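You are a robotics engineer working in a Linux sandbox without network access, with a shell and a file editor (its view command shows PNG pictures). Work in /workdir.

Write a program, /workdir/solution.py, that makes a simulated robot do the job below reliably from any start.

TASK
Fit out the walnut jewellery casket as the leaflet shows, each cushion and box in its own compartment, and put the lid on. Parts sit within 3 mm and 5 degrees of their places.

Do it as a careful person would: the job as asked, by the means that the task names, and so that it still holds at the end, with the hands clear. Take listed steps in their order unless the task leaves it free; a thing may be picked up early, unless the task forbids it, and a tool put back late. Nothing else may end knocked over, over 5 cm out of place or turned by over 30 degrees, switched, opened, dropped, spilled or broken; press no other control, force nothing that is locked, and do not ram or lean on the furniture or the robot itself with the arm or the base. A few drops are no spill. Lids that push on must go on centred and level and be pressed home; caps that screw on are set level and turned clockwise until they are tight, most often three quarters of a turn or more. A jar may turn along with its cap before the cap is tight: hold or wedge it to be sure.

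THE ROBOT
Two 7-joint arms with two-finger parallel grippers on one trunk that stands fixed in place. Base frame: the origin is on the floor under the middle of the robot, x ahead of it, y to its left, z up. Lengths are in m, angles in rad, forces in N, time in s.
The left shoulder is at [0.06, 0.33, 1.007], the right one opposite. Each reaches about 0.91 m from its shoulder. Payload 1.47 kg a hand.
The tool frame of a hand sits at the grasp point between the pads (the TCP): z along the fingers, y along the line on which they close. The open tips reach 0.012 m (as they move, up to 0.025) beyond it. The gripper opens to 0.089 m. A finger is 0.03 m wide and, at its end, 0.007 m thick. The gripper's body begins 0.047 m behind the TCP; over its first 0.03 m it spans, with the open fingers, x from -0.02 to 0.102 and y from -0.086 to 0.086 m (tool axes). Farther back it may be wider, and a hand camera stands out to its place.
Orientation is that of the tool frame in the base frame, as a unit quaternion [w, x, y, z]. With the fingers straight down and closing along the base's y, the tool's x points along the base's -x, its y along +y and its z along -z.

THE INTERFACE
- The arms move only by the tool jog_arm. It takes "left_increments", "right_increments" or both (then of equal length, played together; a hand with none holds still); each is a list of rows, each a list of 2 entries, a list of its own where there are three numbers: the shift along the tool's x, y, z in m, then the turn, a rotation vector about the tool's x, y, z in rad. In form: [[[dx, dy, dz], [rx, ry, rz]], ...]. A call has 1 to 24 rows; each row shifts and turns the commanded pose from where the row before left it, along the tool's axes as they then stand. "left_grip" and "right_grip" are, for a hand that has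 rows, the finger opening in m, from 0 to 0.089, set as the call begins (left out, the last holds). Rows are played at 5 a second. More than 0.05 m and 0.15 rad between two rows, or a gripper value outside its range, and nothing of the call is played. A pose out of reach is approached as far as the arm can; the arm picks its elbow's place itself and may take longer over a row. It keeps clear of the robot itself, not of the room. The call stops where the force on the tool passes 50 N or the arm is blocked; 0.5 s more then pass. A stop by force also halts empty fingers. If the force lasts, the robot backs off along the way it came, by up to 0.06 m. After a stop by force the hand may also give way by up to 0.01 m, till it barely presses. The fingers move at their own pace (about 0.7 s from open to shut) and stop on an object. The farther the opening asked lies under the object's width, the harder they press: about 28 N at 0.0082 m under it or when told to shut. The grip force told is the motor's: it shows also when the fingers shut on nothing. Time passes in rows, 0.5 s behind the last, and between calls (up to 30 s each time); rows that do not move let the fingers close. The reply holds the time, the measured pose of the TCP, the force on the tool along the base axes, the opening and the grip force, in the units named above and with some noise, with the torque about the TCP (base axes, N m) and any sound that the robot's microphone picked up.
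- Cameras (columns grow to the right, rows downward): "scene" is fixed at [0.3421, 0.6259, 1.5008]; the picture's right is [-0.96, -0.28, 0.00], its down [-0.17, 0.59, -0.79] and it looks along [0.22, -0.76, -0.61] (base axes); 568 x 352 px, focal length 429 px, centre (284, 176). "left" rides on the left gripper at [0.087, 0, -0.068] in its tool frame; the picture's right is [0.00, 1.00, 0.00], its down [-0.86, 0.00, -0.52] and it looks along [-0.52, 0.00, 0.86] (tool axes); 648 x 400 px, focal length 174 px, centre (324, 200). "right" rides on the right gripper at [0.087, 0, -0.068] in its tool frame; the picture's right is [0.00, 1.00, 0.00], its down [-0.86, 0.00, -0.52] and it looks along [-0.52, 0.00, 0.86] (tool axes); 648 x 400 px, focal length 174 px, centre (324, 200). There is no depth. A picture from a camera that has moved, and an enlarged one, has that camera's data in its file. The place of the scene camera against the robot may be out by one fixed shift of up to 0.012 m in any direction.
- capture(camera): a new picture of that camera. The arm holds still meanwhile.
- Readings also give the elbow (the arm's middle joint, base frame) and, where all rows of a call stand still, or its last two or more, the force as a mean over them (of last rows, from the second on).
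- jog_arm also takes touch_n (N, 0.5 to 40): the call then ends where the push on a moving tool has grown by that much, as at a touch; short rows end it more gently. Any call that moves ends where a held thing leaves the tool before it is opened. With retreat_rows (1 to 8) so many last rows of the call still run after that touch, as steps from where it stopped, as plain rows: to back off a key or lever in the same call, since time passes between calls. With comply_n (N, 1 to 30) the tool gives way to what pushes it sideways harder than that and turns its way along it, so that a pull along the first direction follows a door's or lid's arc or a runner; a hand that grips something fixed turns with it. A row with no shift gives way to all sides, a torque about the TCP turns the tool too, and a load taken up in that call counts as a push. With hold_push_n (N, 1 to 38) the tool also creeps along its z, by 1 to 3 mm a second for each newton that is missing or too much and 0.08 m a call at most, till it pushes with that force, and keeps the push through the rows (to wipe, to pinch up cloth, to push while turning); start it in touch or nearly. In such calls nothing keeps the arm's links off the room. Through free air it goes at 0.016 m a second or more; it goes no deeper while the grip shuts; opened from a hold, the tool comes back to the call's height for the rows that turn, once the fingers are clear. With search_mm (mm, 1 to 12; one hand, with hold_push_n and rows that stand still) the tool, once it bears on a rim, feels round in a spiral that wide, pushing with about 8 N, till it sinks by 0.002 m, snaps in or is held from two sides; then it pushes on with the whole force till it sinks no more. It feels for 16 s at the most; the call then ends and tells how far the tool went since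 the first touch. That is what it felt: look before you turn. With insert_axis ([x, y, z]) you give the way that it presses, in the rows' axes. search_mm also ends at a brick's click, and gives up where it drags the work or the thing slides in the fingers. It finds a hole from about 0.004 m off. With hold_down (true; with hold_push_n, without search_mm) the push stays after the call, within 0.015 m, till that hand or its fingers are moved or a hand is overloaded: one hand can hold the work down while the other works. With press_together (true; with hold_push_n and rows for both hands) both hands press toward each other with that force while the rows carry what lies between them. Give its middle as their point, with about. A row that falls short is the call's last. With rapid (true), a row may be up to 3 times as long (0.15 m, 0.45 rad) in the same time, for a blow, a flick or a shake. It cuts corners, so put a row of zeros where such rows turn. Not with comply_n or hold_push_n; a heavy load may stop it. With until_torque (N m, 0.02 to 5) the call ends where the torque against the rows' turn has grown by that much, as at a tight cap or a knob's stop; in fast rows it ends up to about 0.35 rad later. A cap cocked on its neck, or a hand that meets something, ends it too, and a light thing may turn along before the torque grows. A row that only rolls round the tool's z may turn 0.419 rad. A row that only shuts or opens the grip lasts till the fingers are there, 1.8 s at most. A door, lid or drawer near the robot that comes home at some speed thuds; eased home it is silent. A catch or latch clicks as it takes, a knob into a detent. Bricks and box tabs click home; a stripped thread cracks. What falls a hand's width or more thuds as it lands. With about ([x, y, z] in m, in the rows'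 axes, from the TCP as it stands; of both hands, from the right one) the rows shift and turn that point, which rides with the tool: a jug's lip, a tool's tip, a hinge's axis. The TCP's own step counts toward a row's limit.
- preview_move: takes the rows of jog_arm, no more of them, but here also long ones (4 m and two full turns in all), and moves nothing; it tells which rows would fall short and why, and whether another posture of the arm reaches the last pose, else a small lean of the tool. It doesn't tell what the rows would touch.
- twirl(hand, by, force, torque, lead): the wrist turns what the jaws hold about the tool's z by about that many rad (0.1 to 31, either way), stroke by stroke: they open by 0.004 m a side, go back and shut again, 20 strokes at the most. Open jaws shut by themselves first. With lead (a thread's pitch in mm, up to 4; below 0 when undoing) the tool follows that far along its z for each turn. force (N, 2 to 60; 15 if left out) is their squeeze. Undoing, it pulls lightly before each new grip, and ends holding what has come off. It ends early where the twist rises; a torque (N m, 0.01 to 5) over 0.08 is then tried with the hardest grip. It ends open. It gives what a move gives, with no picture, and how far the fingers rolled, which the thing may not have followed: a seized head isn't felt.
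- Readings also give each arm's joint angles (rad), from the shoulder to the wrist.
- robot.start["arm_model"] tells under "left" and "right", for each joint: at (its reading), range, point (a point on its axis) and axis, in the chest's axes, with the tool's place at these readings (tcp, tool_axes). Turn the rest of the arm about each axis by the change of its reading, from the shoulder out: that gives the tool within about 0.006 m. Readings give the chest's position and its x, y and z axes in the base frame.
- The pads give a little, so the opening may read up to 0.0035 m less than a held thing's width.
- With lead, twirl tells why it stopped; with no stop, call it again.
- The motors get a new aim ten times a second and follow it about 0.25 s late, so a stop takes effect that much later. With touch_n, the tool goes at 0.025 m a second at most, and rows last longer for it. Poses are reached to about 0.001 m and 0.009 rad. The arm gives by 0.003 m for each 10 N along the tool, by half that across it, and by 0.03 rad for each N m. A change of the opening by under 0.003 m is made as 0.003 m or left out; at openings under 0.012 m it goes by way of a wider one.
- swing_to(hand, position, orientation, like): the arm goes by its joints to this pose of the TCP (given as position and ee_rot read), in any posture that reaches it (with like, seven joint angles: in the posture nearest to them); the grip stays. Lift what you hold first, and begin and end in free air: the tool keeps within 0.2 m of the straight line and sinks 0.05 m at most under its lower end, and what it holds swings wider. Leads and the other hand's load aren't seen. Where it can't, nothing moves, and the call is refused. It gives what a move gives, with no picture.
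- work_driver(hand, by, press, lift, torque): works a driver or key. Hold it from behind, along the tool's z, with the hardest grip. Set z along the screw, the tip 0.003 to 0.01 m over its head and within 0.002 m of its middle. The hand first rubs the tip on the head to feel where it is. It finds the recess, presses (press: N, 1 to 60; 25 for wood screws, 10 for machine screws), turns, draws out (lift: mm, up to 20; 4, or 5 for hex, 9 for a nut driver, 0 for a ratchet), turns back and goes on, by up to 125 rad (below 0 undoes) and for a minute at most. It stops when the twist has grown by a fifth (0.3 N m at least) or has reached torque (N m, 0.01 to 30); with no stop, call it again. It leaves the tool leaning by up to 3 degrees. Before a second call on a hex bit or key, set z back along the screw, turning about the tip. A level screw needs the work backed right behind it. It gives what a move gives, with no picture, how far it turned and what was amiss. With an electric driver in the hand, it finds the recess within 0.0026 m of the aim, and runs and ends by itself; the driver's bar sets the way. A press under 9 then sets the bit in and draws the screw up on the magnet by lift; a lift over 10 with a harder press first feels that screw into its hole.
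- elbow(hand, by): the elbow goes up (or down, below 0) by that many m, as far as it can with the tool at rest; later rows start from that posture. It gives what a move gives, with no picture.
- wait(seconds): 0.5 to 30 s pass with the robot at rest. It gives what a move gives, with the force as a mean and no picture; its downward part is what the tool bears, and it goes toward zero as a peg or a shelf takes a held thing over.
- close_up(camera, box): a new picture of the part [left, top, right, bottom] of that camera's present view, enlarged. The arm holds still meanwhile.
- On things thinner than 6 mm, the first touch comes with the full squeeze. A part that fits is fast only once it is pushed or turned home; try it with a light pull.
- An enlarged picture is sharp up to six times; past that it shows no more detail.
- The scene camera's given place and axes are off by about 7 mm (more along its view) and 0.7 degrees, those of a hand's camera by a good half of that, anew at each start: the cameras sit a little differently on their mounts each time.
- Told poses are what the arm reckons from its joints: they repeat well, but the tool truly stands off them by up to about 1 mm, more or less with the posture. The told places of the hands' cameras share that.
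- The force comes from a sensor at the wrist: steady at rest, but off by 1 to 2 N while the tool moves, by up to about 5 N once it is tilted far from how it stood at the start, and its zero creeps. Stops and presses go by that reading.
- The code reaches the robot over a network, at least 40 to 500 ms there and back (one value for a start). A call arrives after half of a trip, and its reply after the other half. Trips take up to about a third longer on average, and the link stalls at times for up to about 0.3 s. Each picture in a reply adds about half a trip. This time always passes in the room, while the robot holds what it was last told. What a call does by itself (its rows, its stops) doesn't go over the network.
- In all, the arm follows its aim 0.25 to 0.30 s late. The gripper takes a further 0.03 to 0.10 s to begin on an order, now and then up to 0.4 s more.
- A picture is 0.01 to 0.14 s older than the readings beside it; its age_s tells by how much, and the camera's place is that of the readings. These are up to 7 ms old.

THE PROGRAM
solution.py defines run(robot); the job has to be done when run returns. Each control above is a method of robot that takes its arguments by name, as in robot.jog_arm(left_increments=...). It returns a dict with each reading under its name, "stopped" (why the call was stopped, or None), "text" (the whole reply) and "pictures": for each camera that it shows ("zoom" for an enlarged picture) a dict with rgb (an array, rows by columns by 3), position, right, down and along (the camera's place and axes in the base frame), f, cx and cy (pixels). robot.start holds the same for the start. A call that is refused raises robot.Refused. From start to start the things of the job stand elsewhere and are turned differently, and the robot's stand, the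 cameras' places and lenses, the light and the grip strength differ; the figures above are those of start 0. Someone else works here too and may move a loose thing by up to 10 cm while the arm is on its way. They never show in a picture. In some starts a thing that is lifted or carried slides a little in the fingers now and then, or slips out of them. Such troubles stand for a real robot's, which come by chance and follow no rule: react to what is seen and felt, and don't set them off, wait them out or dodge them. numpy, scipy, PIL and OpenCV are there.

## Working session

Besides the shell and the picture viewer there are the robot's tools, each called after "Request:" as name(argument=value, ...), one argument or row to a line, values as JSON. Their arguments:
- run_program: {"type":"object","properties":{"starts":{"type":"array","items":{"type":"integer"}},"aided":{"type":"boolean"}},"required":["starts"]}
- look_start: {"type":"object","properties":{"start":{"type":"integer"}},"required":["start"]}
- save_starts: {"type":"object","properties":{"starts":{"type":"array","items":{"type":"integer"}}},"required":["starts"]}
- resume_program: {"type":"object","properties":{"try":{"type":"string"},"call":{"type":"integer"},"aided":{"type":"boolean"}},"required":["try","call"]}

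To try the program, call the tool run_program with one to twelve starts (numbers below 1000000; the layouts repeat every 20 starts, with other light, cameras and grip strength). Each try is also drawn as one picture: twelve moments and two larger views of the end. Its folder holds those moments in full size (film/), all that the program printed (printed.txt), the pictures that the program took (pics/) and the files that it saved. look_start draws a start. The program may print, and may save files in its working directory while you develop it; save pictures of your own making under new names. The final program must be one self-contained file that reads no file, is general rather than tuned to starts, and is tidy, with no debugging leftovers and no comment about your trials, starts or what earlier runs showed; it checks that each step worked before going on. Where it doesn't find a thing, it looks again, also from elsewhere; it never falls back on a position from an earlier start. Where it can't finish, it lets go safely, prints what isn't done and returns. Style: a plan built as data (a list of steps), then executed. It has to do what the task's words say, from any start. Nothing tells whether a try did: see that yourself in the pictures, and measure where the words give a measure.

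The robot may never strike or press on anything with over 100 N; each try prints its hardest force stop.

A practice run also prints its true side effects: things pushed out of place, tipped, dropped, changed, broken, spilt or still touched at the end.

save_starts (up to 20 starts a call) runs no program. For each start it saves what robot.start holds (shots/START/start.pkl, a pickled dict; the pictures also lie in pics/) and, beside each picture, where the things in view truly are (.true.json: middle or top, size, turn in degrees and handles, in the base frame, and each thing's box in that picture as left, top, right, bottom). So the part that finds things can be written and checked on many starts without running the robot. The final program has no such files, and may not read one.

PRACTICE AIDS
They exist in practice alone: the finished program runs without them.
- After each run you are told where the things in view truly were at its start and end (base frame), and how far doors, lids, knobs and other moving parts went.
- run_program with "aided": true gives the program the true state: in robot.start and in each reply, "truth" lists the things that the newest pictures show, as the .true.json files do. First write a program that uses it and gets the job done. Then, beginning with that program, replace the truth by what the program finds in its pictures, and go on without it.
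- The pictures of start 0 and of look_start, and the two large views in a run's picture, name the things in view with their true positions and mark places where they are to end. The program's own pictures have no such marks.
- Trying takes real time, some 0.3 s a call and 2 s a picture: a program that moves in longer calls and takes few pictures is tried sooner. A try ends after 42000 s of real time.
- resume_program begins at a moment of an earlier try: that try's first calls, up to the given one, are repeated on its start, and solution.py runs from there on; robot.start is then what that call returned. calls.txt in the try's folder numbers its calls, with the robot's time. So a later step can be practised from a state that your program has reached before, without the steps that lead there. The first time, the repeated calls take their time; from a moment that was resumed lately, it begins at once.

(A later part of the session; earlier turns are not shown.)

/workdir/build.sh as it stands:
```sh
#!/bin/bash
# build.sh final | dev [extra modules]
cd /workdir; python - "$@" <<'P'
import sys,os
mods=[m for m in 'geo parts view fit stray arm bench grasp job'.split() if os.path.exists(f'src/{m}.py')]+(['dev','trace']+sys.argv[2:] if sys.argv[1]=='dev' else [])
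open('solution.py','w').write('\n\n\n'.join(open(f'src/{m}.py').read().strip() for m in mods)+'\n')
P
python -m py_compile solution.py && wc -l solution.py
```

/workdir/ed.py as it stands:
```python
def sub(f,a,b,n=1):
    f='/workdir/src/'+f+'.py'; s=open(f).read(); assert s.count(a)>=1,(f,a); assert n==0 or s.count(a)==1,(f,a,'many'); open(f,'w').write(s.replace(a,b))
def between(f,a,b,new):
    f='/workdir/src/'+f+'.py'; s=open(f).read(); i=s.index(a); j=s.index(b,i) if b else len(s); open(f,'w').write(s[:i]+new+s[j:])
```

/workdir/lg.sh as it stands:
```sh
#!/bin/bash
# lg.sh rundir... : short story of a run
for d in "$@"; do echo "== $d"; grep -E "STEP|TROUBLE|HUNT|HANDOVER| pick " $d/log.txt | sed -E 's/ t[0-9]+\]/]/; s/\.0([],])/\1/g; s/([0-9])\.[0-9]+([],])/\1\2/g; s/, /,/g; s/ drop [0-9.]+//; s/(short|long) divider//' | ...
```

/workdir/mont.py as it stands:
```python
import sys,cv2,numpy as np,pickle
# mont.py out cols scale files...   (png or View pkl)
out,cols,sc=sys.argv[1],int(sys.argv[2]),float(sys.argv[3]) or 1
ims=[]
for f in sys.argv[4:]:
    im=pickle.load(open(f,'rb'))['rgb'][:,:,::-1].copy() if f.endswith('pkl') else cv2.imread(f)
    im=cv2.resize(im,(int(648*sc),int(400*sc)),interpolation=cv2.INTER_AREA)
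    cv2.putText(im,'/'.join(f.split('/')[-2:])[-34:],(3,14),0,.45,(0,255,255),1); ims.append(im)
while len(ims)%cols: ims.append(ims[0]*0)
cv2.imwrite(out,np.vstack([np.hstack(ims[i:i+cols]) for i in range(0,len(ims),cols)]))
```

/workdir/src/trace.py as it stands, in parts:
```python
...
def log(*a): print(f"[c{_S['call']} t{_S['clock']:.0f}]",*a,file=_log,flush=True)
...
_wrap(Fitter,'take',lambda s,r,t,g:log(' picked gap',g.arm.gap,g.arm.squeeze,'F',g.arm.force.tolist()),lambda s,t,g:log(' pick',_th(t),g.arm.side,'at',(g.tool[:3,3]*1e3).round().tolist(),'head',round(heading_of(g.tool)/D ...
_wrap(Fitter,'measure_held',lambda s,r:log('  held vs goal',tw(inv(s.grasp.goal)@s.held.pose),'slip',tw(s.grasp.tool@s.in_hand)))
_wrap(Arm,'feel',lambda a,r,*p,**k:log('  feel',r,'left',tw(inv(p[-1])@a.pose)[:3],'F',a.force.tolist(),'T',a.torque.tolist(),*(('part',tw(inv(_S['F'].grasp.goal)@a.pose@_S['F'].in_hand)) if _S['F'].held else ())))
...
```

Request:
run_program(
  starts=[130,133,134],
)

```text
start 130: the program crashed; ended at 503 s after 239 calls; force stops 0; side effects: casket short0 is still touched; picture: runs/017_start130/film.png
truly, at the start (base frame, m): long divider middle [0.754, -0.19, 0.838], turned -96.0 degrees; short divider middle [0.706, -0.15, 0.838], turned -96.0 degrees; short divider middle [0.651, -0.145, 0.838], turned -96.0 degrees; short divider middle [0.596, -0.139, 0.838], turned -96.0 degrees; ring cushion middle [0.586, -0.244, 0.838], turned -96.0 degrees; ring cushion middle [0.674, -0.341, 0.838], turned 69.0 degrees; ring cushion middle [0.676, -0.262, 0.838], turned -96.0 degrees; ring cushion middle [0.579, -0.315, 0.838], turned -96.0 degrees; enamel earring box middle [0.639, 0.448, 0.838], turned 16.0 degrees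; enamel earring box middle [0.618, 0.264, 0.838], turned -58.0 degrees; enamel earring box middle [0.618, 0.18, 0.838], turned -6.0 degrees; glazed casket lid middle [0.751, 0.323, 0.841], turned -96.0 degrees
truly, at the end (base frame, m): long divider middle [0.715, 0.071, 0.844], turned -96.0 degrees; short divider middle [0.658, -0.003, 0.929], turned 172.0 degrees; short divider middle [0.626, -0.132, 0.826], turned -97.0 degrees; short divider middle [0.71, 0.021, 0.844], turned 174.0 degrees; ring cushion middle [0.585, -0.243, 0.838], turned -96.0 degrees; ring cushion middle [0.673, -0.341, 0.838], turned 69.0 degrees; ring cushion middle [0.675, -0.262, 0.838], turned -96.0 degrees; ring cushion middle [0.578, -0.315, 0.838], turned -96.0 degrees; enamel earring box middle [0.639, 0.448, 0.838], turned 16.0 degrees; enamel earring box middle [0.618, 0.264, 0.838], turned -58.0 degrees; enamel earring box middle [0.617, 0.18, 0.838], turned -6.0 degrees; glazed casket lid middle [0.75, 0.323, 0.841], turned -96.0 degrees; walnut jewellery casket middle [0.714, 0.071, 0.845], turned -96.0 degrees; casket work board middle [0.687, 0.043, 0.822], turned -96.0 degrees; casket leaflet middle [0.924, 0.018, 0.944], turned -97.0 degrees; wide middle drawer middle [0.719, 0.235, 0.708], slid to 0.0 (shut 0.0, open 0.24)
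truly, parts that move: wide middle drawer slides from 0 (shut) to 240 (open) mm: 0 at the start, 0 to 0 on the way, 0 at the end; hair dryer switch turns from 0 (shut) to 50 (open) degrees: -0 at the start, -0 to -0 on the way, -0 at the end; roller drawer slides from 0 (shut) to 240 (open) mm: 0 at the start, 0 to 0 on the way, 0 at the end; curling wand switch turns from 0 (shut) to 50 (open) degrees: -0 at the start, -0 to -0 on the way, -0 at the end; clip drawer slides from 0 (shut) to 240 (open) mm: 0 at the start, 0 to 0 on the way, 0 at the end
long divider, lengthwise: DROP at 0.61
short divider, right slots: DROP at 0.69
short divider, middle slots: DROP at 0.22
Traceback (most recent call last):
  File "solution.py", line 1862, in run
    fitter.carry_out(todo[0])
    ~~~~~~~~~~~~~~~~^^^^^^^^^
  File "solution.py", line 1978, in _carry
    _D['todo']=i>=FIRST; _co(F,step)
                         ~~~^^^^^^^^
  File "solution.py", line 1906, in g
    r=f(self,*a,**k)
  File "solution.py", line 1848, in carry_out
    self.attempt(step)
    ~~~~~~~~~~~~^^^^^^
  File "solution.py", line 1832, in attempt
    self.hand_over(grasps[1])
    ~~~~~~~~~~~~~~^^^^^^^^^^^
  File "solution.py", line 1906, in g
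    r=f(self,*a,**k)
  File "solution.py", line 1672, in hand_over
    self.measure_held(loose=True)
    ~~~~~~~~~~~~~~~~~^^^^^^^^^^^^
  File "solution.py", line 1907, in g
    if after: after(self,r,*a,**k)
              ~~~~~^^^^^^^^^^^^^^^
TypeError: <lambda>() got an unexpected keyword argument 'loose'

start 133: the program crashed; ended at 451 s after 243 calls; force stops 0; side effects: casket short1 is still touched; picture: runs/017_start133/film.png
truly, at the start (base frame, m): long divider middle [0.69, -0.192, 0.857], turned -88.0 degrees; short divider middle [0.636, -0.159, 0.857], turned -88.0 degrees; short divider middle [0.581, -0.162, 0.857], turned -88.0 degrees; short divider middle [0.526, -0.164, 0.857], turned -88.0 degrees; ring cushion middle [0.52, -0.3, 0.856], turned 96.0 degrees; ring cushion middle [0.604, -0.346, 0.856], turned 20.0 degrees; ring cushion middle [0.702, -0.374, 0.855], turned -40.0 degrees; ring cushion middle [0.529, -0.362, 0.856], turned 96.0 degrees; enamel earring box middle [0.482, 0.329, 0.857], turned -15.0 degrees; enamel earring box middle [0.49, 0.414, 0.857], turned 0.0 degrees; enamel earring box middle [0.498, -0.046, 0.857], turned -169.0 degrees; glazed casket lid middle [0.614, 0.315, 0.86], turned -88.0 degrees; rose face cloth middle [0.622, -0.589, 0.832], its own corners [[0.738, -0.719, 0.833], [0.754, -0.481, 0.833], [0.513, -0.463, 0.833], [0.497, -0.701, 0.833]], 100% lying open; walnut jewellery casket middle [0.613, 0.06, 0.864], turned -88.0 degrees; casket work board middle [0.591, 0.029, 0.84], turned -88.0 degrees
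truly, at the end (base frame, m): long divider middle [0.614, 0.06, 0.863], turned -88.0 degrees; short divider middle [0.658, -0.069, 0.849], turned -167.0 degrees; short divider middle [0.554, -0.022, 0.967], turned 47.0 degrees; short divider middle [0.616, 0.01, 0.863], turned -178.0 degrees; ring cushion middle [0.52, -0.3, 0.856], turned 96.0 degrees; ring cushion middle [0.604, -0.346, 0.856], turned 20.0 degrees; ring cushion middle [0.702, -0.374, 0.855], turned -40.0 degrees; ring cushion middle [0.529, -0.362, 0.856], turned 96.0 degrees; enamel earring box middle [0.482, 0.329, 0.857], turned -15.0 degrees; enamel earring box middle [0.49, 0.414, 0.857], turned 0.0 degrees; enamel earring box middle [0.498, -0.046, 0.857], turned -169.0 degrees; glazed casket lid middle [0.614, 0.315, 0.86], turned -88.0 degrees; walnut jewellery casket middle [0.613, 0.06, 0.864], turned -88.0 degrees; casket work board middle [0.591, 0.029, 0.84], turned -88.0 degrees; casket leaflet middle [0.826, 0.03, 0.962], turned -89.0 degrees; roller drawer middle [0.616, -0.278, 0.708], slid to 0.0 (shut 0.0, open 0.24)
truly, parts that move: wide middle drawer slides from 0 (shut) to 240 (open) mm: 0 at the start, 0 to 0 on the way, 0 at the end; roller drawer slides from 0 (shut) to 240 (open) mm: 0 at the start, 0 to 0 on the way, 0 at the end; curling wand switch turns from 0 (shut) to 50 (open) degrees: -0 at the start, -0 to -0 on the way, -0 at the end
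long divider, lengthwise: DROP at 0.25
short divider, right slots: DROP at 0.76
short divider, middle slots: DROP at 0.78
Traceback (most recent call last):
  File "solution.py", line 1862, in run
    fitter.carry_out(todo[0])
    ~~~~~~~~~~~~~~~~^^^^^^^^^
  File "solution.py", line 1978, in _carry
    _D['todo']=i>=FIRST; _co(F,step)
                         ~~~^^^^^^^^
  File "solution.py", line 1906, in g
    r=f(self,*a,**k)
  File "solution.py", line 1848, in carry_out
    self.attempt(step)
    ~~~~~~~~~~~~^^^^^^
  File "solution.py", line 1832, in attempt
    self.hand_over(grasps[1])
    ~~~~~~~~~~~~~~^^^^^^^^^^^
  File "solution.py", line 1906, in g
    r=f(self,*a,**k)
  File "solution.py", line 1672, in hand_over
    self.measure_held(loose=True)
    ~~~~~~~~~~~~~~~~~^^^^^^^^^^^^
  File "solution.py", line 1907, in g
    if after: after(self,r,*a,**k)
              ~~~~~^^^^^^^^^^^^^^^
TypeError: <lambda>() got an unexpected keyword argument 'loose'

start 134: the program crashed; ended at 489 s after 232 calls; force stops 0; side effects: casket short1 is still touched; picture: runs/017_start134/film.png
truly, at the start (base frame, m): long divider middle [0.679, -0.194, 0.839], turned -95.0 degrees; short divider middle [0.63, -0.155, 0.839], turned -95.0 degrees; short divider middle [0.576, -0.15, 0.839], turned -95.0 degrees; short divider middle [0.521, -0.146, 0.839], turned -95.0 degrees; ring cushion middle [0.577, -0.359, 0.839], turned -7.0 degrees; ring cushion middle [0.667, -0.377, 0.836], turned 126.0 degrees; ring cushion middle [0.602, -0.258, 0.839], turned -95.0 degrees; ring cushion middle [0.516, -0.37, 0.834], turned 175.0 degrees; enamel earring box middle [0.548, 0.407, 0.839], turned 166.0 degrees; enamel earring box middle [0.588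, 0.246, 0.839], turned -105.0 degrees; enamel earring box middle [0.536, 0.174, 0.839], turned -5.0 degrees; glazed casket lid middle [0.686, 0.401, 0.842], turned -100.0 degrees; walnut jewellery casket middle [0.634, 0.066, 0.846], turned -95.0 degrees; casket work board middle [0.608, 0.038, 0.822], turned -95.0 degrees; rose face cloth middle [0.564, -0.579, 0.815], its own corners [[0.664, -0.723, 0.815], [0.708, -0.488, 0.815], [0.471, -0.441, 0.815], [0.427, -0.676, 0.815]], 100% lying open
truly, at the end (base frame, m): long divider middle [0.635, 0.066, 0.845], turned -95.0 degrees; short divider middle [0.663, -0.088, 0.826], turned -173.0 degrees; short divider middle [0.572, -0.011, 0.933], turned 144.0 degrees; short divider middle [0.631, 0.016, 0.845], turned 175.0 degrees; ring cushion middle [0.577, -0.359, 0.839], turned -7.0 degrees; ring cushion middle [0.667, -0.378, 0.836], turned 126.0 degrees; ring cushion middle [0.602, -0.258, 0.839], turned -95.0 degrees; ring cushion middle [0.516, -0.37, 0.834], turned 175.0 degrees; enamel earring box middle [0.548, 0.407, 0.839], turned 166.0 degrees; enamel earring box middle [0.588, 0.246, 0.839], turned -105.0 degrees; enamel earring box middle [0.536, 0.174, 0.839], turned -5.0 degrees; glazed casket lid middle [0.686, 0.401, 0.842], turned -100.0 degrees; walnut jewellery casket middle [0.634, 0.066, 0.846], turned -95.0 degrees; casket work board middle [0.608, 0.038, 0.822], turned -95.0 degrees; casket leaflet middle [0.843, 0.033, 0.945], turned -95.0 degrees; roller drawer middle [0.596, -0.27, 0.69], slid to 0.0 (shut 0.0, open 0.24)
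truly, parts that move: wide middle drawer slides from 0 (shut) to 240 (open) mm: 0 at the start, 0 to 0 on the way, 0 at the end; curling wand switch turns from 0 (shut) to 50 (open) degrees: -0 at the start, -0 to -0 on the way, -0 at the end; roller drawer slides from 0 (shut) to 240 (open) mm: 0 at the start, 0 to 0 on the way, 0 at the end
long divider, lengthwise: DROP at 0.22
short divider, right slots: DROP at 0.61
short divider, middle slots: DROP at 0.73
Traceback (most recent call last):
  File "solution.py", line 1862, in run
    fitter.carry_out(todo[0])
    ~~~~~~~~~~~~~~~~^^^^^^^^^
  File "solution.py", line 1978, in _carry
    _D['todo']=i>=FIRST; _co(F,step)
                         ~~~^^^^^^^^
  File "solution.py", line 1906, in g
    r=f(self,*a,**k)
  File "solution.py", line 1848, in carry_out
    self.attempt(step)
    ~~~~~~~~~~~~^^^^^^
  File "solution.py", line 1832, in attempt
    self.hand_over(grasps[1])
    ~~~~~~~~~~~~~~^^^^^^^^^^^
  File "solution.py", line 1906, in g
    r=f(self,*a,**k)
  File "solution.py", line 1672, in hand_over
    self.measure_held(loose=True)
    ~~~~~~~~~~~~~~~~~^^^^^^^^^^^^
  File "solution.py", line 1907, in g
    if after: after(self,r,*a,**k)
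              ~~~~~^^^^^^^^^^^^^^^
TypeError: <lambda>() got an unexpected keyword argument 'loose'
```

```bash
cd /workdir && python - <<'P'
from ed import *
sub('trace',"'measure_held',lambda s,r:","'measure_held',lambda s,r,**k:")
sub('trace',"        if after: after(self,r,*a,**k)\n","        try: after and after(self,r,*a,**k)\n        except Exception as e: log('trace error',name,repr(e))\n")
P
./build.sh dev drops; ./lg.sh runs/017_start130
```

```text
1981 solution.py
== runs/017_start130
[c57] STEP ,lengthwise
[c61]  pick [65,-255,0,0,0,90] right at [-33,0,44] head 0 lean 34 w 0.005 0.019
[c76] TROUBLE DROP at 0.61
[c89]  HUNT 25  ([35,-141,48],'yaw',90,'tilt',20)
[c97]  HUNT 29  ([35,-141,48],'yaw',90,'tilt',20)
[c97]  pick [35,-136,34,15,-16,89] right at [-29,0,44] head 0 lean 27 w 0.005 0.019
[c122] STEP ,right slots
[c128]  pick [13,-220,1,0,0,90] right at [-40,0,42] head 0 lean 10 w 0.005 0.019
[c141] TROUBLE DROP at 0.69
[c152]  HUNT 45  ([14,-155,10],'yaw',-14,'tilt',99)
[c157]  pick [-97,-220,-1,0,0,90] right at [-40,0,42] head 0 lean 10 w 0.005 0.019
[c187] STEP ,middle slots
[c193]  pick [-46,-221,-1,0,0,90] right at [-41,0,43] head 0 lean 20 w 0.005 0.019
[c206] TROUBLE DROP at 0.22
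[c217]  HUNT 65  ([-59,-208,9],'yaw',-93,'tilt',113)
[c225]  HUNT 69  ([13,-155,8],'yaw',-14,'tilt',89)
[c225]  pick [17,-140,8,88,-14,-7] left at [41,27,15] head 180 lean 30 w 0.03 0.044
[c235]  HANDOVER [-5,-61,112,136,21,13] [-84,-98,137,-136,20,-3]
```

Request:
run_program(
  starts=[130,133,134],
)

```text
start 130: the program ran to its end; ended at 1387 s after 702 calls; force stops 0; side effects: none; picture: runs/018_start130/film.png
truly, at the start (base frame, m): long divider middle [0.754, -0.19, 0.838], turned -96.0 degrees; short divider middle [0.706, -0.15, 0.838], turned -96.0 degrees; short divider middle [0.651, -0.145, 0.838], turned -96.0 degrees; short divider middle [0.596, -0.139, 0.838], turned -96.0 degrees; ring cushion middle [0.586, -0.244, 0.838], turned -96.0 degrees; ring cushion middle [0.674, -0.341, 0.838], turned 69.0 degrees; ring cushion middle [0.676, -0.262, 0.838], turned -96.0 degrees; ring cushion middle [0.579, -0.315, 0.838], turned -96.0 degrees; enamel earring box middle [0.639, 0.448, 0.838], turned 16.0 degrees; enamel earring box middle [0.618, 0.264, 0.838], turned -58.0 degrees; enamel earring box middle [0.618, 0.18, 0.838], turned -6.0 degrees; glazed casket lid middle [0.751, 0.323, 0.841], turned -96.0 degrees
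truly, at the end (base frame, m): long divider middle [0.691, 0.04, 0.848], turned 46.0 degrees; short divider middle [0.656, 0.004, 0.85], turned 136.0 degrees; short divider middle [0.705, -0.081, 0.861], turned 162.0 degrees; short divider middle [0.59, 0.055, 0.826], turned 48.0 degrees; ring cushion middle [0.585, -0.243, 0.838], turned -96.0 degrees; ring cushion middle [0.672, -0.341, 0.838], turned 69.0 degrees; ring cushion middle [0.674, -0.262, 0.838], turned -96.0 degrees; ring cushion middle [0.577, -0.315, 0.838], turned -96.0 degrees; enamel earring box middle [0.639, 0.448, 0.838], turned 16.0 degrees; enamel earring box middle [0.618, 0.264, 0.838], turned -58.0 degrees; enamel earring box middle [0.617, 0.181, 0.838], turned -6.0 degrees; glazed casket lid middle [0.75, 0.323, 0.841], turned -96.0 degrees; rose face cloth middle [0.632, -0.573, 0.814], its own corners [[0.728, -0.719, 0.814], [0.777, -0.485, 0.814], [0.541, -0.433, 0.814], [0.492, -0.667, 0.814]], 100% lying open
truly, parts that move: wide middle drawer slides from 0 (shut) to 240 (open) mm: 0 at the start, 0 to 0 on the way, 0 at the end; hair dryer switch turns from 0 (shut) to 50 (open) degrees: -0 at the start, -0 to -0 on the way, -0 at the end; curling wand switch turns from 0 (shut) to 50 (open) degrees: -0 at the start, -0 to -0 on the way, -0 at the end; roller drawer slides from 0 (shut) to 240 (open) mm: 0 at the start, 0 to 0 on the way, 0 at the end
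long divider, lengthwise: DROP at 0.87
long divider, lengthwise: the left arm was stopped: stopped in row 9 (left hand): the held thing lef
short divider, right slots: DROP at 0.90
short divider, middle slots: DROP at 0.67
short divider, middle slots: the short divider does not show in the fingers
short divider, middle slots: the left arm fell short of its aim
short divider, middle slots: the right arm fell short of its aim
short divider, middle slots: the left arm fell short of its aim
short divider, middle slots: the short divider does not show in the fingers
short divider, middle slots: the short divider does not show in the fingers
short divider, middle slots: the short divider is not where it was
Stopped: gave up after 8 tries. Not done: short divider, middle slots; short divider, left slots; bl

start 133: the program ran to its end; ended at 574 s after 298 calls; force stops 0; side effects: none; picture: runs/018_start133/film.png
truly, at the start (base frame, m): long divider middle [0.69, -0.192, 0.857], turned -88.0 degrees; short divider middle [0.636, -0.159, 0.857], turned -88.0 degrees; short divider middle [0.581, -0.162, 0.857], turned -88.0 degrees; short divider middle [0.526, -0.164, 0.857], turned -88.0 degrees; ring cushion middle [0.52, -0.3, 0.856], turned 96.0 degrees; ring cushion middle [0.604, -0.346, 0.856], turned 20.0 degrees; ring cushion middle [0.702, -0.374, 0.855], turned -40.0 degrees; ring cushion middle [0.529, -0.362, 0.856], turned 96.0 degrees; enamel earring box middle [0.482, 0.329, 0.857], turned -15.0 degrees; enamel earring box middle [0.49, 0.414, 0.857], turned 0.0 degrees; enamel earring box middle [0.498, -0.046, 0.857], turned -169.0 degrees; glazed casket lid middle [0.614, 0.315, 0.86], turned -88.0 degrees; rose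 face cloth middle [0.622, -0.589, 0.832], its own corners [[0.738, -0.719, 0.833], [0.754, -0.481, 0.833], [0.513, -0.463, 0.833], [0.497, -0.701, 0.833]], 100% lying open; walnut jewellery casket middle [0.613, 0.06, 0.864], turned -88.0 degrees; casket work board middle [0.591, 0.029, 0.84], turned -88.0 degrees
truly, at the end (base frame, m): long divider middle [0.615, 0.06, 0.863], turned -88.0 degrees; short divider middle [0.617, 0.01, 0.863], turned -178.0 degrees; short divider middle [0.613, 0.11, 0.863], turned -178.0 degrees; short divider middle [0.614, 0.06, 0.863], turned -177.0 degrees; ring cushion middle [0.52, -0.3, 0.856], turned 96.0 degrees; ring cushion middle [0.604, -0.346, 0.856], turned 20.0 degrees; ring cushion middle [0.702, -0.374, 0.855], turned -40.0 degrees; ring cushion middle [0.529, -0.362, 0.856], turned 96.0 degrees; enamel earring box middle [0.482, 0.329, 0.857], turned -15.0 degrees; enamel earring box middle [0.49, 0.414, 0.857], turned 0.0 degrees; enamel earring box middle [0.499, -0.046, 0.857], turned -169.0 degrees; glazed casket lid middle [0.614, 0.315, 0.86], turned -88.0 degrees; rose face cloth middle [0.622, -0.589, 0.832], its own corners [[0.738, -0.719, 0.833], [0.754, -0.481, 0.833], [0.513, -0.463, 0.833], [0.497, -0.701, 0.833]], 100% lying open
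truly, parts that move: wide middle drawer slides from 0 (shut) to 240 (open) mm: 0 at the start, 0 to 0 on the way, 0 at the end; roller drawer slides from 0 (shut) to 240 (open) mm: 0 at the start, 0 to 0 on the way, 0 at the end; curling wand switch turns from 0 (shut) to 50 (open) degrees: -0 at the start, -0 to -0 on the way, -0 at the end
long divider, lengthwise: DROP at 0.43
short divider, right slots: DROP at 1.00
short divider, middle slots: DROP at 0.97
short divider, left slots: DROP at 0.51
Stopped: test over. Not done: blue cushion, back right; blue cushion, front right; red cushion, back

start 134: the program ran to its end; ended at 804 s after 383 calls; force stops 0; side effects: none; picture: runs/018_start134/film.png
truly, at the start (base frame, m): long divider middle [0.679, -0.194, 0.839], turned -95.0 degrees; short divider middle [0.63, -0.155, 0.839], turned -95.0 degrees; short divider middle [0.576, -0.15, 0.839], turned -95.0 degrees; short divider middle [0.521, -0.146, 0.839], turned -95.0 degrees; ring cushion middle [0.577, -0.359, 0.839], turned -7.0 degrees; ring cushion middle [0.667, -0.377, 0.836], turned 126.0 degrees; ring cushion middle [0.602, -0.258, 0.839], turned -95.0 degrees; ring cushion middle [0.516, -0.37, 0.834], turned 175.0 degrees; enamel earring box middle [0.548, 0.407, 0.839], turned 166.0 degrees; enamel earring box middle [0.588, 0.246, 0.839], turned -105.0 degrees; enamel earring box middle [0.536, 0.174, 0.839], turned -5.0 degrees; glazed casket lid middle [0.686, 0.401, 0.842], turned -100.0 degrees; walnut jewellery casket middle [0.634, 0.066, 0.846], turned -95.0 degrees; casket work board middle [0.608, 0.038, 0.822], turned -95.0 degrees; rose face cloth middle [0.564, -0.579, 0.815], its own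 corners [[0.664, -0.723, 0.815], [0.708, -0.488, 0.815], [0.471, -0.441, 0.815], [0.427, -0.676, 0.815]], 100% lying open
truly, at the end (base frame, m): long divider middle [0.636, 0.066, 0.845], turned -95.0 degrees; short divider middle [0.632, 0.016, 0.845], turned 175.0 degrees; short divider middle [0.64, 0.116, 0.845], turned 175.0 degrees; short divider middle [0.636, 0.066, 0.845], turned -5.0 degrees; ring cushion middle [0.576, -0.359, 0.839], turned -7.0 degrees; ring cushion middle [0.666, -0.378, 0.836], turned 126.0 degrees; ring cushion middle [0.601, -0.258, 0.839], turned -95.0 degrees; ring cushion middle [0.515, -0.371, 0.834], turned 175.0 degrees; enamel earring box middle [0.548, 0.407, 0.839], turned 166.0 degrees; enamel earring box middle [0.588, 0.246, 0.839], turned -105.0 degrees; enamel earring box middle [0.536, 0.174, 0.839], turned -5.0 degrees; glazed casket lid middle [0.686, 0.401, 0.842], turned -100.0 degrees; rose face cloth middle [0.564, -0.579, 0.815], its own corners [[0.664, -0.723, 0.815], [0.708, -0.488, 0.815], [0.471, -0.441, 0.815], [0.427, -0.676, 0.815]], 100% lying open
truly, parts that move: wide middle drawer slides from 0 (shut) to 240 (open) mm: 0 at the start, 0 to 0 on the way, 0 at the end; curling wand switch turns from 0 (shut) to 50 (open) degrees: -0 at the start, -0 to -0 on the way, -0 at the end; roller drawer slides from 0 (shut) to 240 (open) mm: 0 at the start, 0 to 0 on the way, 0 at the end
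long divider, lengthwise: DROP at 0.84
short divider, right slots: DROP at 0.63
short divider, middle slots: DROP at 0.73
short divider, left slots: DROP at 0.21
Stopped: test over. Not done: blue cushion, back right; blue cushion, front right; red cushion, back
```

```bash
cd /workdir; ./lg.sh runs/018_start130 | head -34;  ./lg.sh runs/018_start13[34] | grep -c HANDOVER
```

```text
== runs/018_start130
[c57] STEP ,lengthwise
[c61]  pick [65,-255,1,0,0,90] right at [-33,0,44] head 0 lean 34 w 0.005 0.019
[c76] TROUBLE DROP at 0.87
[c89]  HUNT 25  ([11,-30,43],'yaw',-90,'tilt',13)
[c97]  HUNT 29  ([11,-30,43],'yaw',-90,'tilt',13)
[c97]  pick [11,-33,28,-10,-11,-90] left at [-28,0,43] head 0 lean 20 w 0.005 0.019
[c107] TROUBLE the left arm was stopped: stopped in row 9 (left hand): the held thing left the tool; the commanded pose is no
[c120]  HUNT 35  ([-13,-5,28],'yaw',89,'tilt',90)
[c128]  HUNT 39  ([-13,-5,28],'yaw',89,'tilt',89)
[c128]  pick [2,-6,27,-77,-62,77] left at [1,-19,15] head 180 lean 15 w 0.03 0.044
[c137]  HANDOVER [-11,-57,116,134,22,11] [-78,-102,133,-135,2,-8]
[c143]  pick [-13,-60,92,-18,67,-160] right at [76,-0,43] head 180 lean 20 w 0.005 0.019
[c184] STEP ,right slots
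[c188]  pick [13,-220,0,0,0,90] right at [-40,0,42] head 0 lean 10 w 0.005 0.019
[c201] TROUBLE DROP at 0.90
[c214]  HUNT 63  ([4,-50,40],'yaw',-167,'tilt',82)
[c222]  HUNT 67  ([4,-50,39],'yaw',14,'tilt',91)
[c222]  pick [7,-64,39,-90,-16,5] right at [21,-19,15] head 180 lean 15 w 0.03 0.044
[c232]  HANDOVER [-12,-11,96,-134,-2,-11] [-77,11,103,133,16,14]
[c237]  pick [-32,-13,74,-47,-2,9] left at [-40,0,42] head 0 lean 10 w 0.005 0.019
[c265] STEP ,middle slots
[c270]  pick [-97,-220,0,0,0,90] left at [27,-0,42] head 180 lean 10 w 0.005 0.019
[c283] TROUBLE DROP at 0.67
[c294]  HUNT 87  ([-44,-102,47],'yaw',150,'tilt',89)
[c305]  HUNT 91  ([-43,-102,47],'yaw',150,'tilt',89)
[c305]  pick [-36,-89,46,-29,-109,111] right at [0,-16,15] head 180 lean 0 w 0.03 0.044
[c315]  HANDOVER [-25,-95,97,-134,0,-4] [-64,-64,102,134,1,14]
[c321]  pick [-22,-93,74,-36,-3,-3] left at [-40,0,42] head 0 lean 10 w 0.005 0.019
[c411] TROUBLE the  does not show in the fingers
[c426]  HUNT 125  ([-116,-33,2],'yaw',-123,'tilt',92)
[c434]  HUNT 129  ([-116,-33,2],'yaw',57,'tilt',92)
[c434]  pick [-129,-25,3,83,45,44] left at [-22,23,15] head 180 lean 0 w 0.03 0.044
[c435] TROUBLE the left arm fell short of its aim
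3
```

```bash
cd /workdir && awk -F'[c ]' '$2>=315 && $2<=436' runs/018_start130/log.txt | grep -E "held|feel|TROUBLE| q " | sed -E 's/left \[[^]]*\] F/F/; s/, /,/g' | cut -c1-150 | head -40; ./lg.sh runs/018_start130 | tail -n +35 | grep -v HUNT | cut -c1-100
```

```text
[c317 t699]    q right [-0.4,0.8,0.9,1.6,0.2,0.6,0.2]
[c318 t702]    q left [-0.0,-0.1,-0.2,2.2,0.7,0.7,-0.7]
[c320 t702]   held vs goal [1.73,1.55,0.36,8.61,0.17,-1.08] slip [0.14,1.81,0.38,8.28,0.1,-0.16]
[c321 t707]    q left [0.2,0.4,0.1,1.7,0.7,0.9,-0.2]
[c322 t709]    q left [0.3,0.4,0.1,1.7,0.7,0.8,-0.2]
[c326 t715]   feel False F [0.6,-0.9,0.2] T [0.12,0.08,-0.05] part [-35.29,-14.91,21.77,-72.88,-7.09,-8.6]
[c334 t736]    q left [0.6,0.6,-0.2,1.4,0.0,1.0,0.3]
[c335 t740]    q right [-0.0,-0.3,0.3,2.6,0.6,0.3,0.0]
[c337 t740]   held vs goal [1.4,1.06,66.4,0.33,2.66,0.13] slip [1.46,0.19,-0.71,-0.11,4.82,-0.26]
[c343 t747]   held vs goal [0.93,-0.05,47.41,0.16,-1.05,0.04] slip [1.44,-0.21,-1.11,-0.2,6.33,-0.41]
[c344 t750]   feel True F [0.3,-0.2,1.2] T [0.06,0.21,0.0] part [0.41,0.29,47.78,0.42,-1.37,-0.04]
[c351 t757]   held vs goal [0.67,0.7,48.12,0.04,-2.39,0.18] slip [0.46,-0.28,-1.61,-0.25,6.26,-0.36]
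[c357 t764]   held vs goal [1.8,0.18,48.04,-0.12,-3.69,0.01] slip [0.2,-0.18,-1.25,-0.33,4.96,-0.28]
[c358 t766]   feel True F [1.7,-0.1,2.3] T [0.09,0.15,0.0] part [1.88,0.59,47.79,-0.4,-3.25,0.21]
[c365 t773]   held vs goal [0.56,-0.63,46.11,0.11,-1.33,0.17] slip [0.4,-0.59,-1.98,-0.48,5.79,0.04]
[c371 t780]   held vs goal [-0.1,-0.12,47.46,-0.16,-3.4,0.13] slip [0.16,-0.55,-1.84,-0.59,4.9,0.17]
[c377 t787]   held vs goal [0.1,-0.37,47.08,-0.41,-4.13,-0.3] slip [0.13,-0.18,-1.36,-0.61,3.48,-0.12]
[c378 t790]   feel True F [0.4,-0.6,0.5] T [0.1,0.14,0.02] part [0.72,0.02,45.19,-0.15,-2.38,-0.25]
[c385 t797]   held vs goal [3.16,-0.45,40.66,-0.1,-5.28,0.08] slip [1.68,-0.65,-6.08,-0.65,0.46,0.33]
[c391 t804]   held vs goal [0.59,1.3,45.03,0.17,-2.8,0.03] slip [1.59,-0.51,-4.5,-0.71,-0.07,0.33]
[c392 t808]   feel True F [1.0,-0.6,0.6] T [0.1,0.12,0.01] part [-1.99,0.6,37.67,-0.56,-1.79,-0.03]
[c399 t816]   held vs goal [0.6,-0.7,41.76,-0.11,-3.03,0.26] slip [1.76,-0.48,-6.27,-0.71,-0.99,0.35]
[c405 t823]   held vs goal [3.35,-1.73,38.91,0.08,-1.11,0.14] slip [4.58,-0.69,-10.64,-0.72,0.22,0.2]
[c411 t830] TROUBLE the short divider does not show in the fingers
[c414 t839]    q left [0.2,0.4,0.1,1.6,0.1,1.0,-1.4]
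[c415 t843]   feel True F [0.3,-0.6,2.4] T [-0.01,0.12,-0.06] part [-107.44,-27.57,14.42,-0.5,-0.49,-89.96]
[c419 t854]    q left [0.4,-0.1,0.3,2.3,-0.2,0.5,0.5]
[c421 t857]    q left [0.3,-0.4,0.1,2.6,-0.1,0.5,0.3]
[c423 t860]    q left [0.3,-0.0,0.1,2.2,-0.2,0.5,0.3]
[c425 t863]    q left [0.4,0.1,0.2,2.0,-0.3,0.6,0.5]
[c427 t872]    q left [0.4,-0.1,0.3,2.4,-0.3,0.4,0.6]
[c429 t875]    q left [0.4,-0.3,0.1,2.6,-0.2,0.4,0.3]
[c431 t878]    q left [0.3,0.0,0.1,2.3,-0.2,0.4,0.3]
[c433 t881]    q left [0.5,0.2,0.2,2.1,-0.3,0.5,0.5]
[c435 t892] TROUBLE the left arm fell short of its aim
[c444]  pick [-129,-25,8,-56,104,-85] right at [22,-21,12] head 0 lean 0 w 0.030403907567047438 0.04
[c447] TROUBLE the right arm fell short of its aim
[c458]  pick [-134,-20,2,84,41,40] left at [-22,23,15] head 180 lean 0 w 0.03 0.044
[c459] TROUBLE the left arm fell short of its aim
[c466]  pick [-46,-224,0,0,0,90] right at [-41,0,43] head 0 lean 20 w 0.005 0.019
[c557] TROUBLE the  does not show in the fingers
[c579]  pick [-66,-170,7,-17,-4,-13] left at [-27,0,42] head 0 lean 10 w 0.005 0.019
[c670] TROUBLE the  does not show in the fingers
[c674] TROUBLE the left arm fell short of its aim
[c697]  pick [-135,-18,1,-47,92,-97] right at [22,-23,15] head 180 lean 0 w 0.03 0.044
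[c700] TROUBLE the  is not where it was
```

```bash
cd /workdir && awk -F'[c ]' '$2>=305 && $2<=343' runs/018_start130/log.txt | grep -E "fit" | grep -v casket | cut -c1-50 | awk '{print $1,$4,$5}' | uniq | tr '\n' ' '; d=runs/018_start130; python mont.py v/a.png 2 1 $d/f091.jpg $d/f098.jpg $d/f103.jpg $d/f104.jpg
```

```text
[c308 [95] q0.74 [c312 [96] q0.75 [c320 [97] q0.83 [c320 [97] q0.76 [c323 [99] q1.00 [c327 [100] q0.98 [c337 [101] q0.77 [c337 [101] q0.90 [c343 [103] q0.88 [c343 [103] q0.93 [ WARN:0@0.014] global loadsave.cpp:275 findDecoder imread_('runs/018_start130/f098.jpg'): can't open/read file: check file path/integrity
Traceback (most recent call last):
  File "/workdir/mont.py", line 7, in <module>
    im=cv2.resize(im,(int(648*sc),int(400*sc)),interpolation=cv2.INTER_AREA)
cv2.error: OpenCV(4.12.0) /io/opencv/modules/imgproc/src/resize.cpp:4208: error: (-215:Assertion failed) !ssize.empty() in function 'resize'
```

View /workdir/v/a.png

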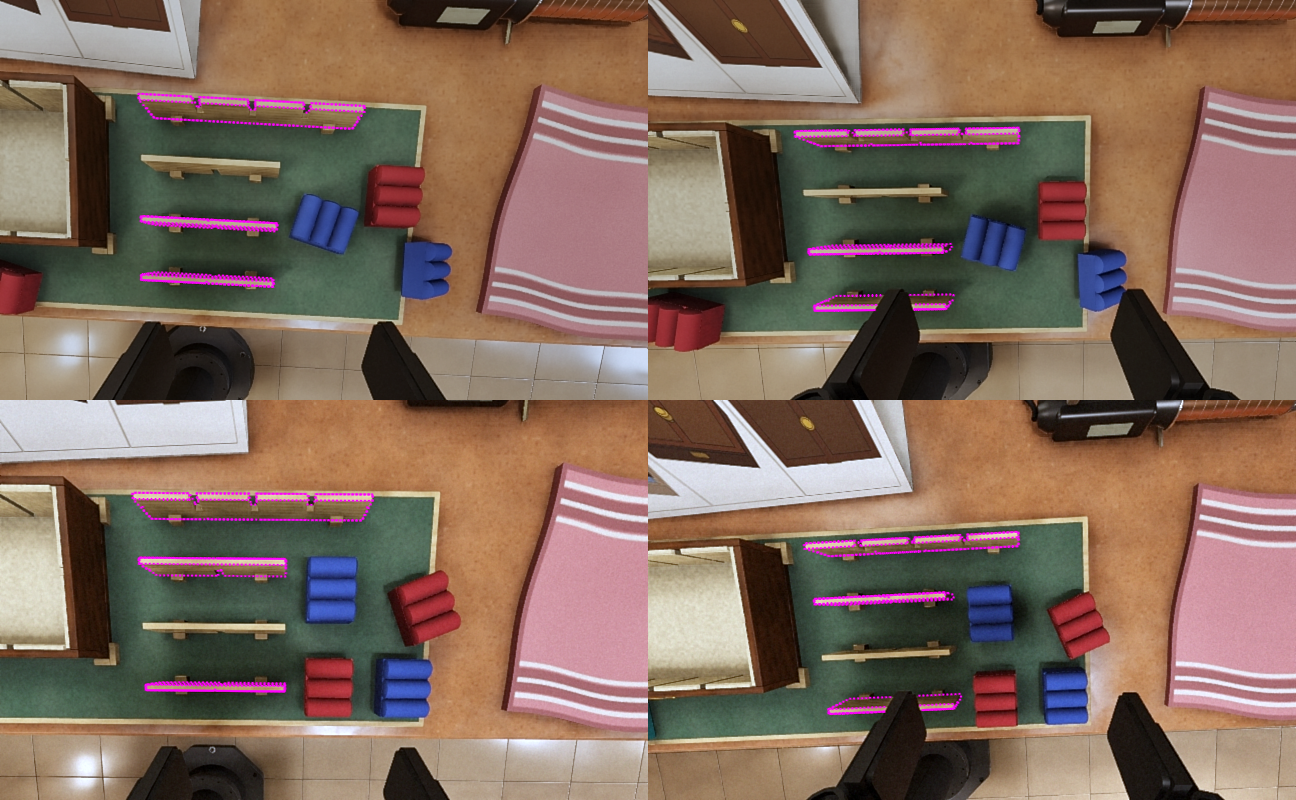

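```bash
cd /workdir && d=runs/018_start130; rm v/a.png; python mont.py v/a.png 3 0.75 $d/v085.pkl $d/v091.pkl $d/v096.pkl $d/v098.pkl $d/v101.pkl $d/v102.pkl; awk -F'[c ]' '$2>=283 && $2<=320' $d/log.txt | grep -vE " q " | cut -c1-150
```

```text
[c283 t614] TROUBLE DROP at 0.67
[c294 t631]  HUNT 87 short divider ([-44.0, -102.0, 47.0], 'yaw', 150, 'tilt', 89)
[c296 t645]    square left [-0.3, -0.8, 0.0, 2.4, 0.1, 1.4, -0.3]
[c305 t664]  HUNT 91 short divider ([-43.0, -102.0, 47.0], 'yaw', 150, 'tilt', 89)
[c305 t664]  pick short divider[-36, -89, 46, -29, -109, 111] right at [0.0, -16.0, 15.0] head 180 lean 0 w 0.03 0.044 drop 0.0
[c308 t677]     fit [95]  q0.74 s0.97 [0.09, 0.53, 0.26, -0.09, 0.01, 0.08]
[c311 t683]   feel False left [0.05, -0.6, 0.34] F [-0.4, 0.3, 0.3] T [-0.02, -0.08, 0.01]
[c312 t683]     fit [96]  q0.75 s0.97 [-0.02, 0.2, 0.24, -0.11, -0.01, 0.11]
[c314 t687]  picked gap 0.0296 22.7 F [-2.7, -1.2, 1.4]
[c315 t689]  HANDOVER [-25.01, -95.69, 97.03, -134.2, 0.14, -4.02] [-64.99, -64.31, 102.97, 134.94, 1.86, 14.58]
[c319 t702]     fit [97] casket q0.04 s0.60 [0.46, 0.42, 1.21, 0.02, 0.0, 0.03]
[c320 t702]     fit [98] casket q0.04 s0.57 [2.72, 1.19, -0.48, 0.05, -0.02, 0.08]
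[c320 t702]     fit [97]  q0.83 s0.83 [-0.15, 1.49, 0.4, 5.36, 0.04, 0.21]
[c320 t702]     fit [97]  q0.76 s0.95 [0.29, 0.32, -0.04, 2.93, 0.04, -0.37]
[c320 t702]   held vs goal [1.73, 1.55, 0.36, 8.61, 0.17, -1.08] slip [0.14, 1.81, 0.38, 8.28, 0.1, -0.16]
```

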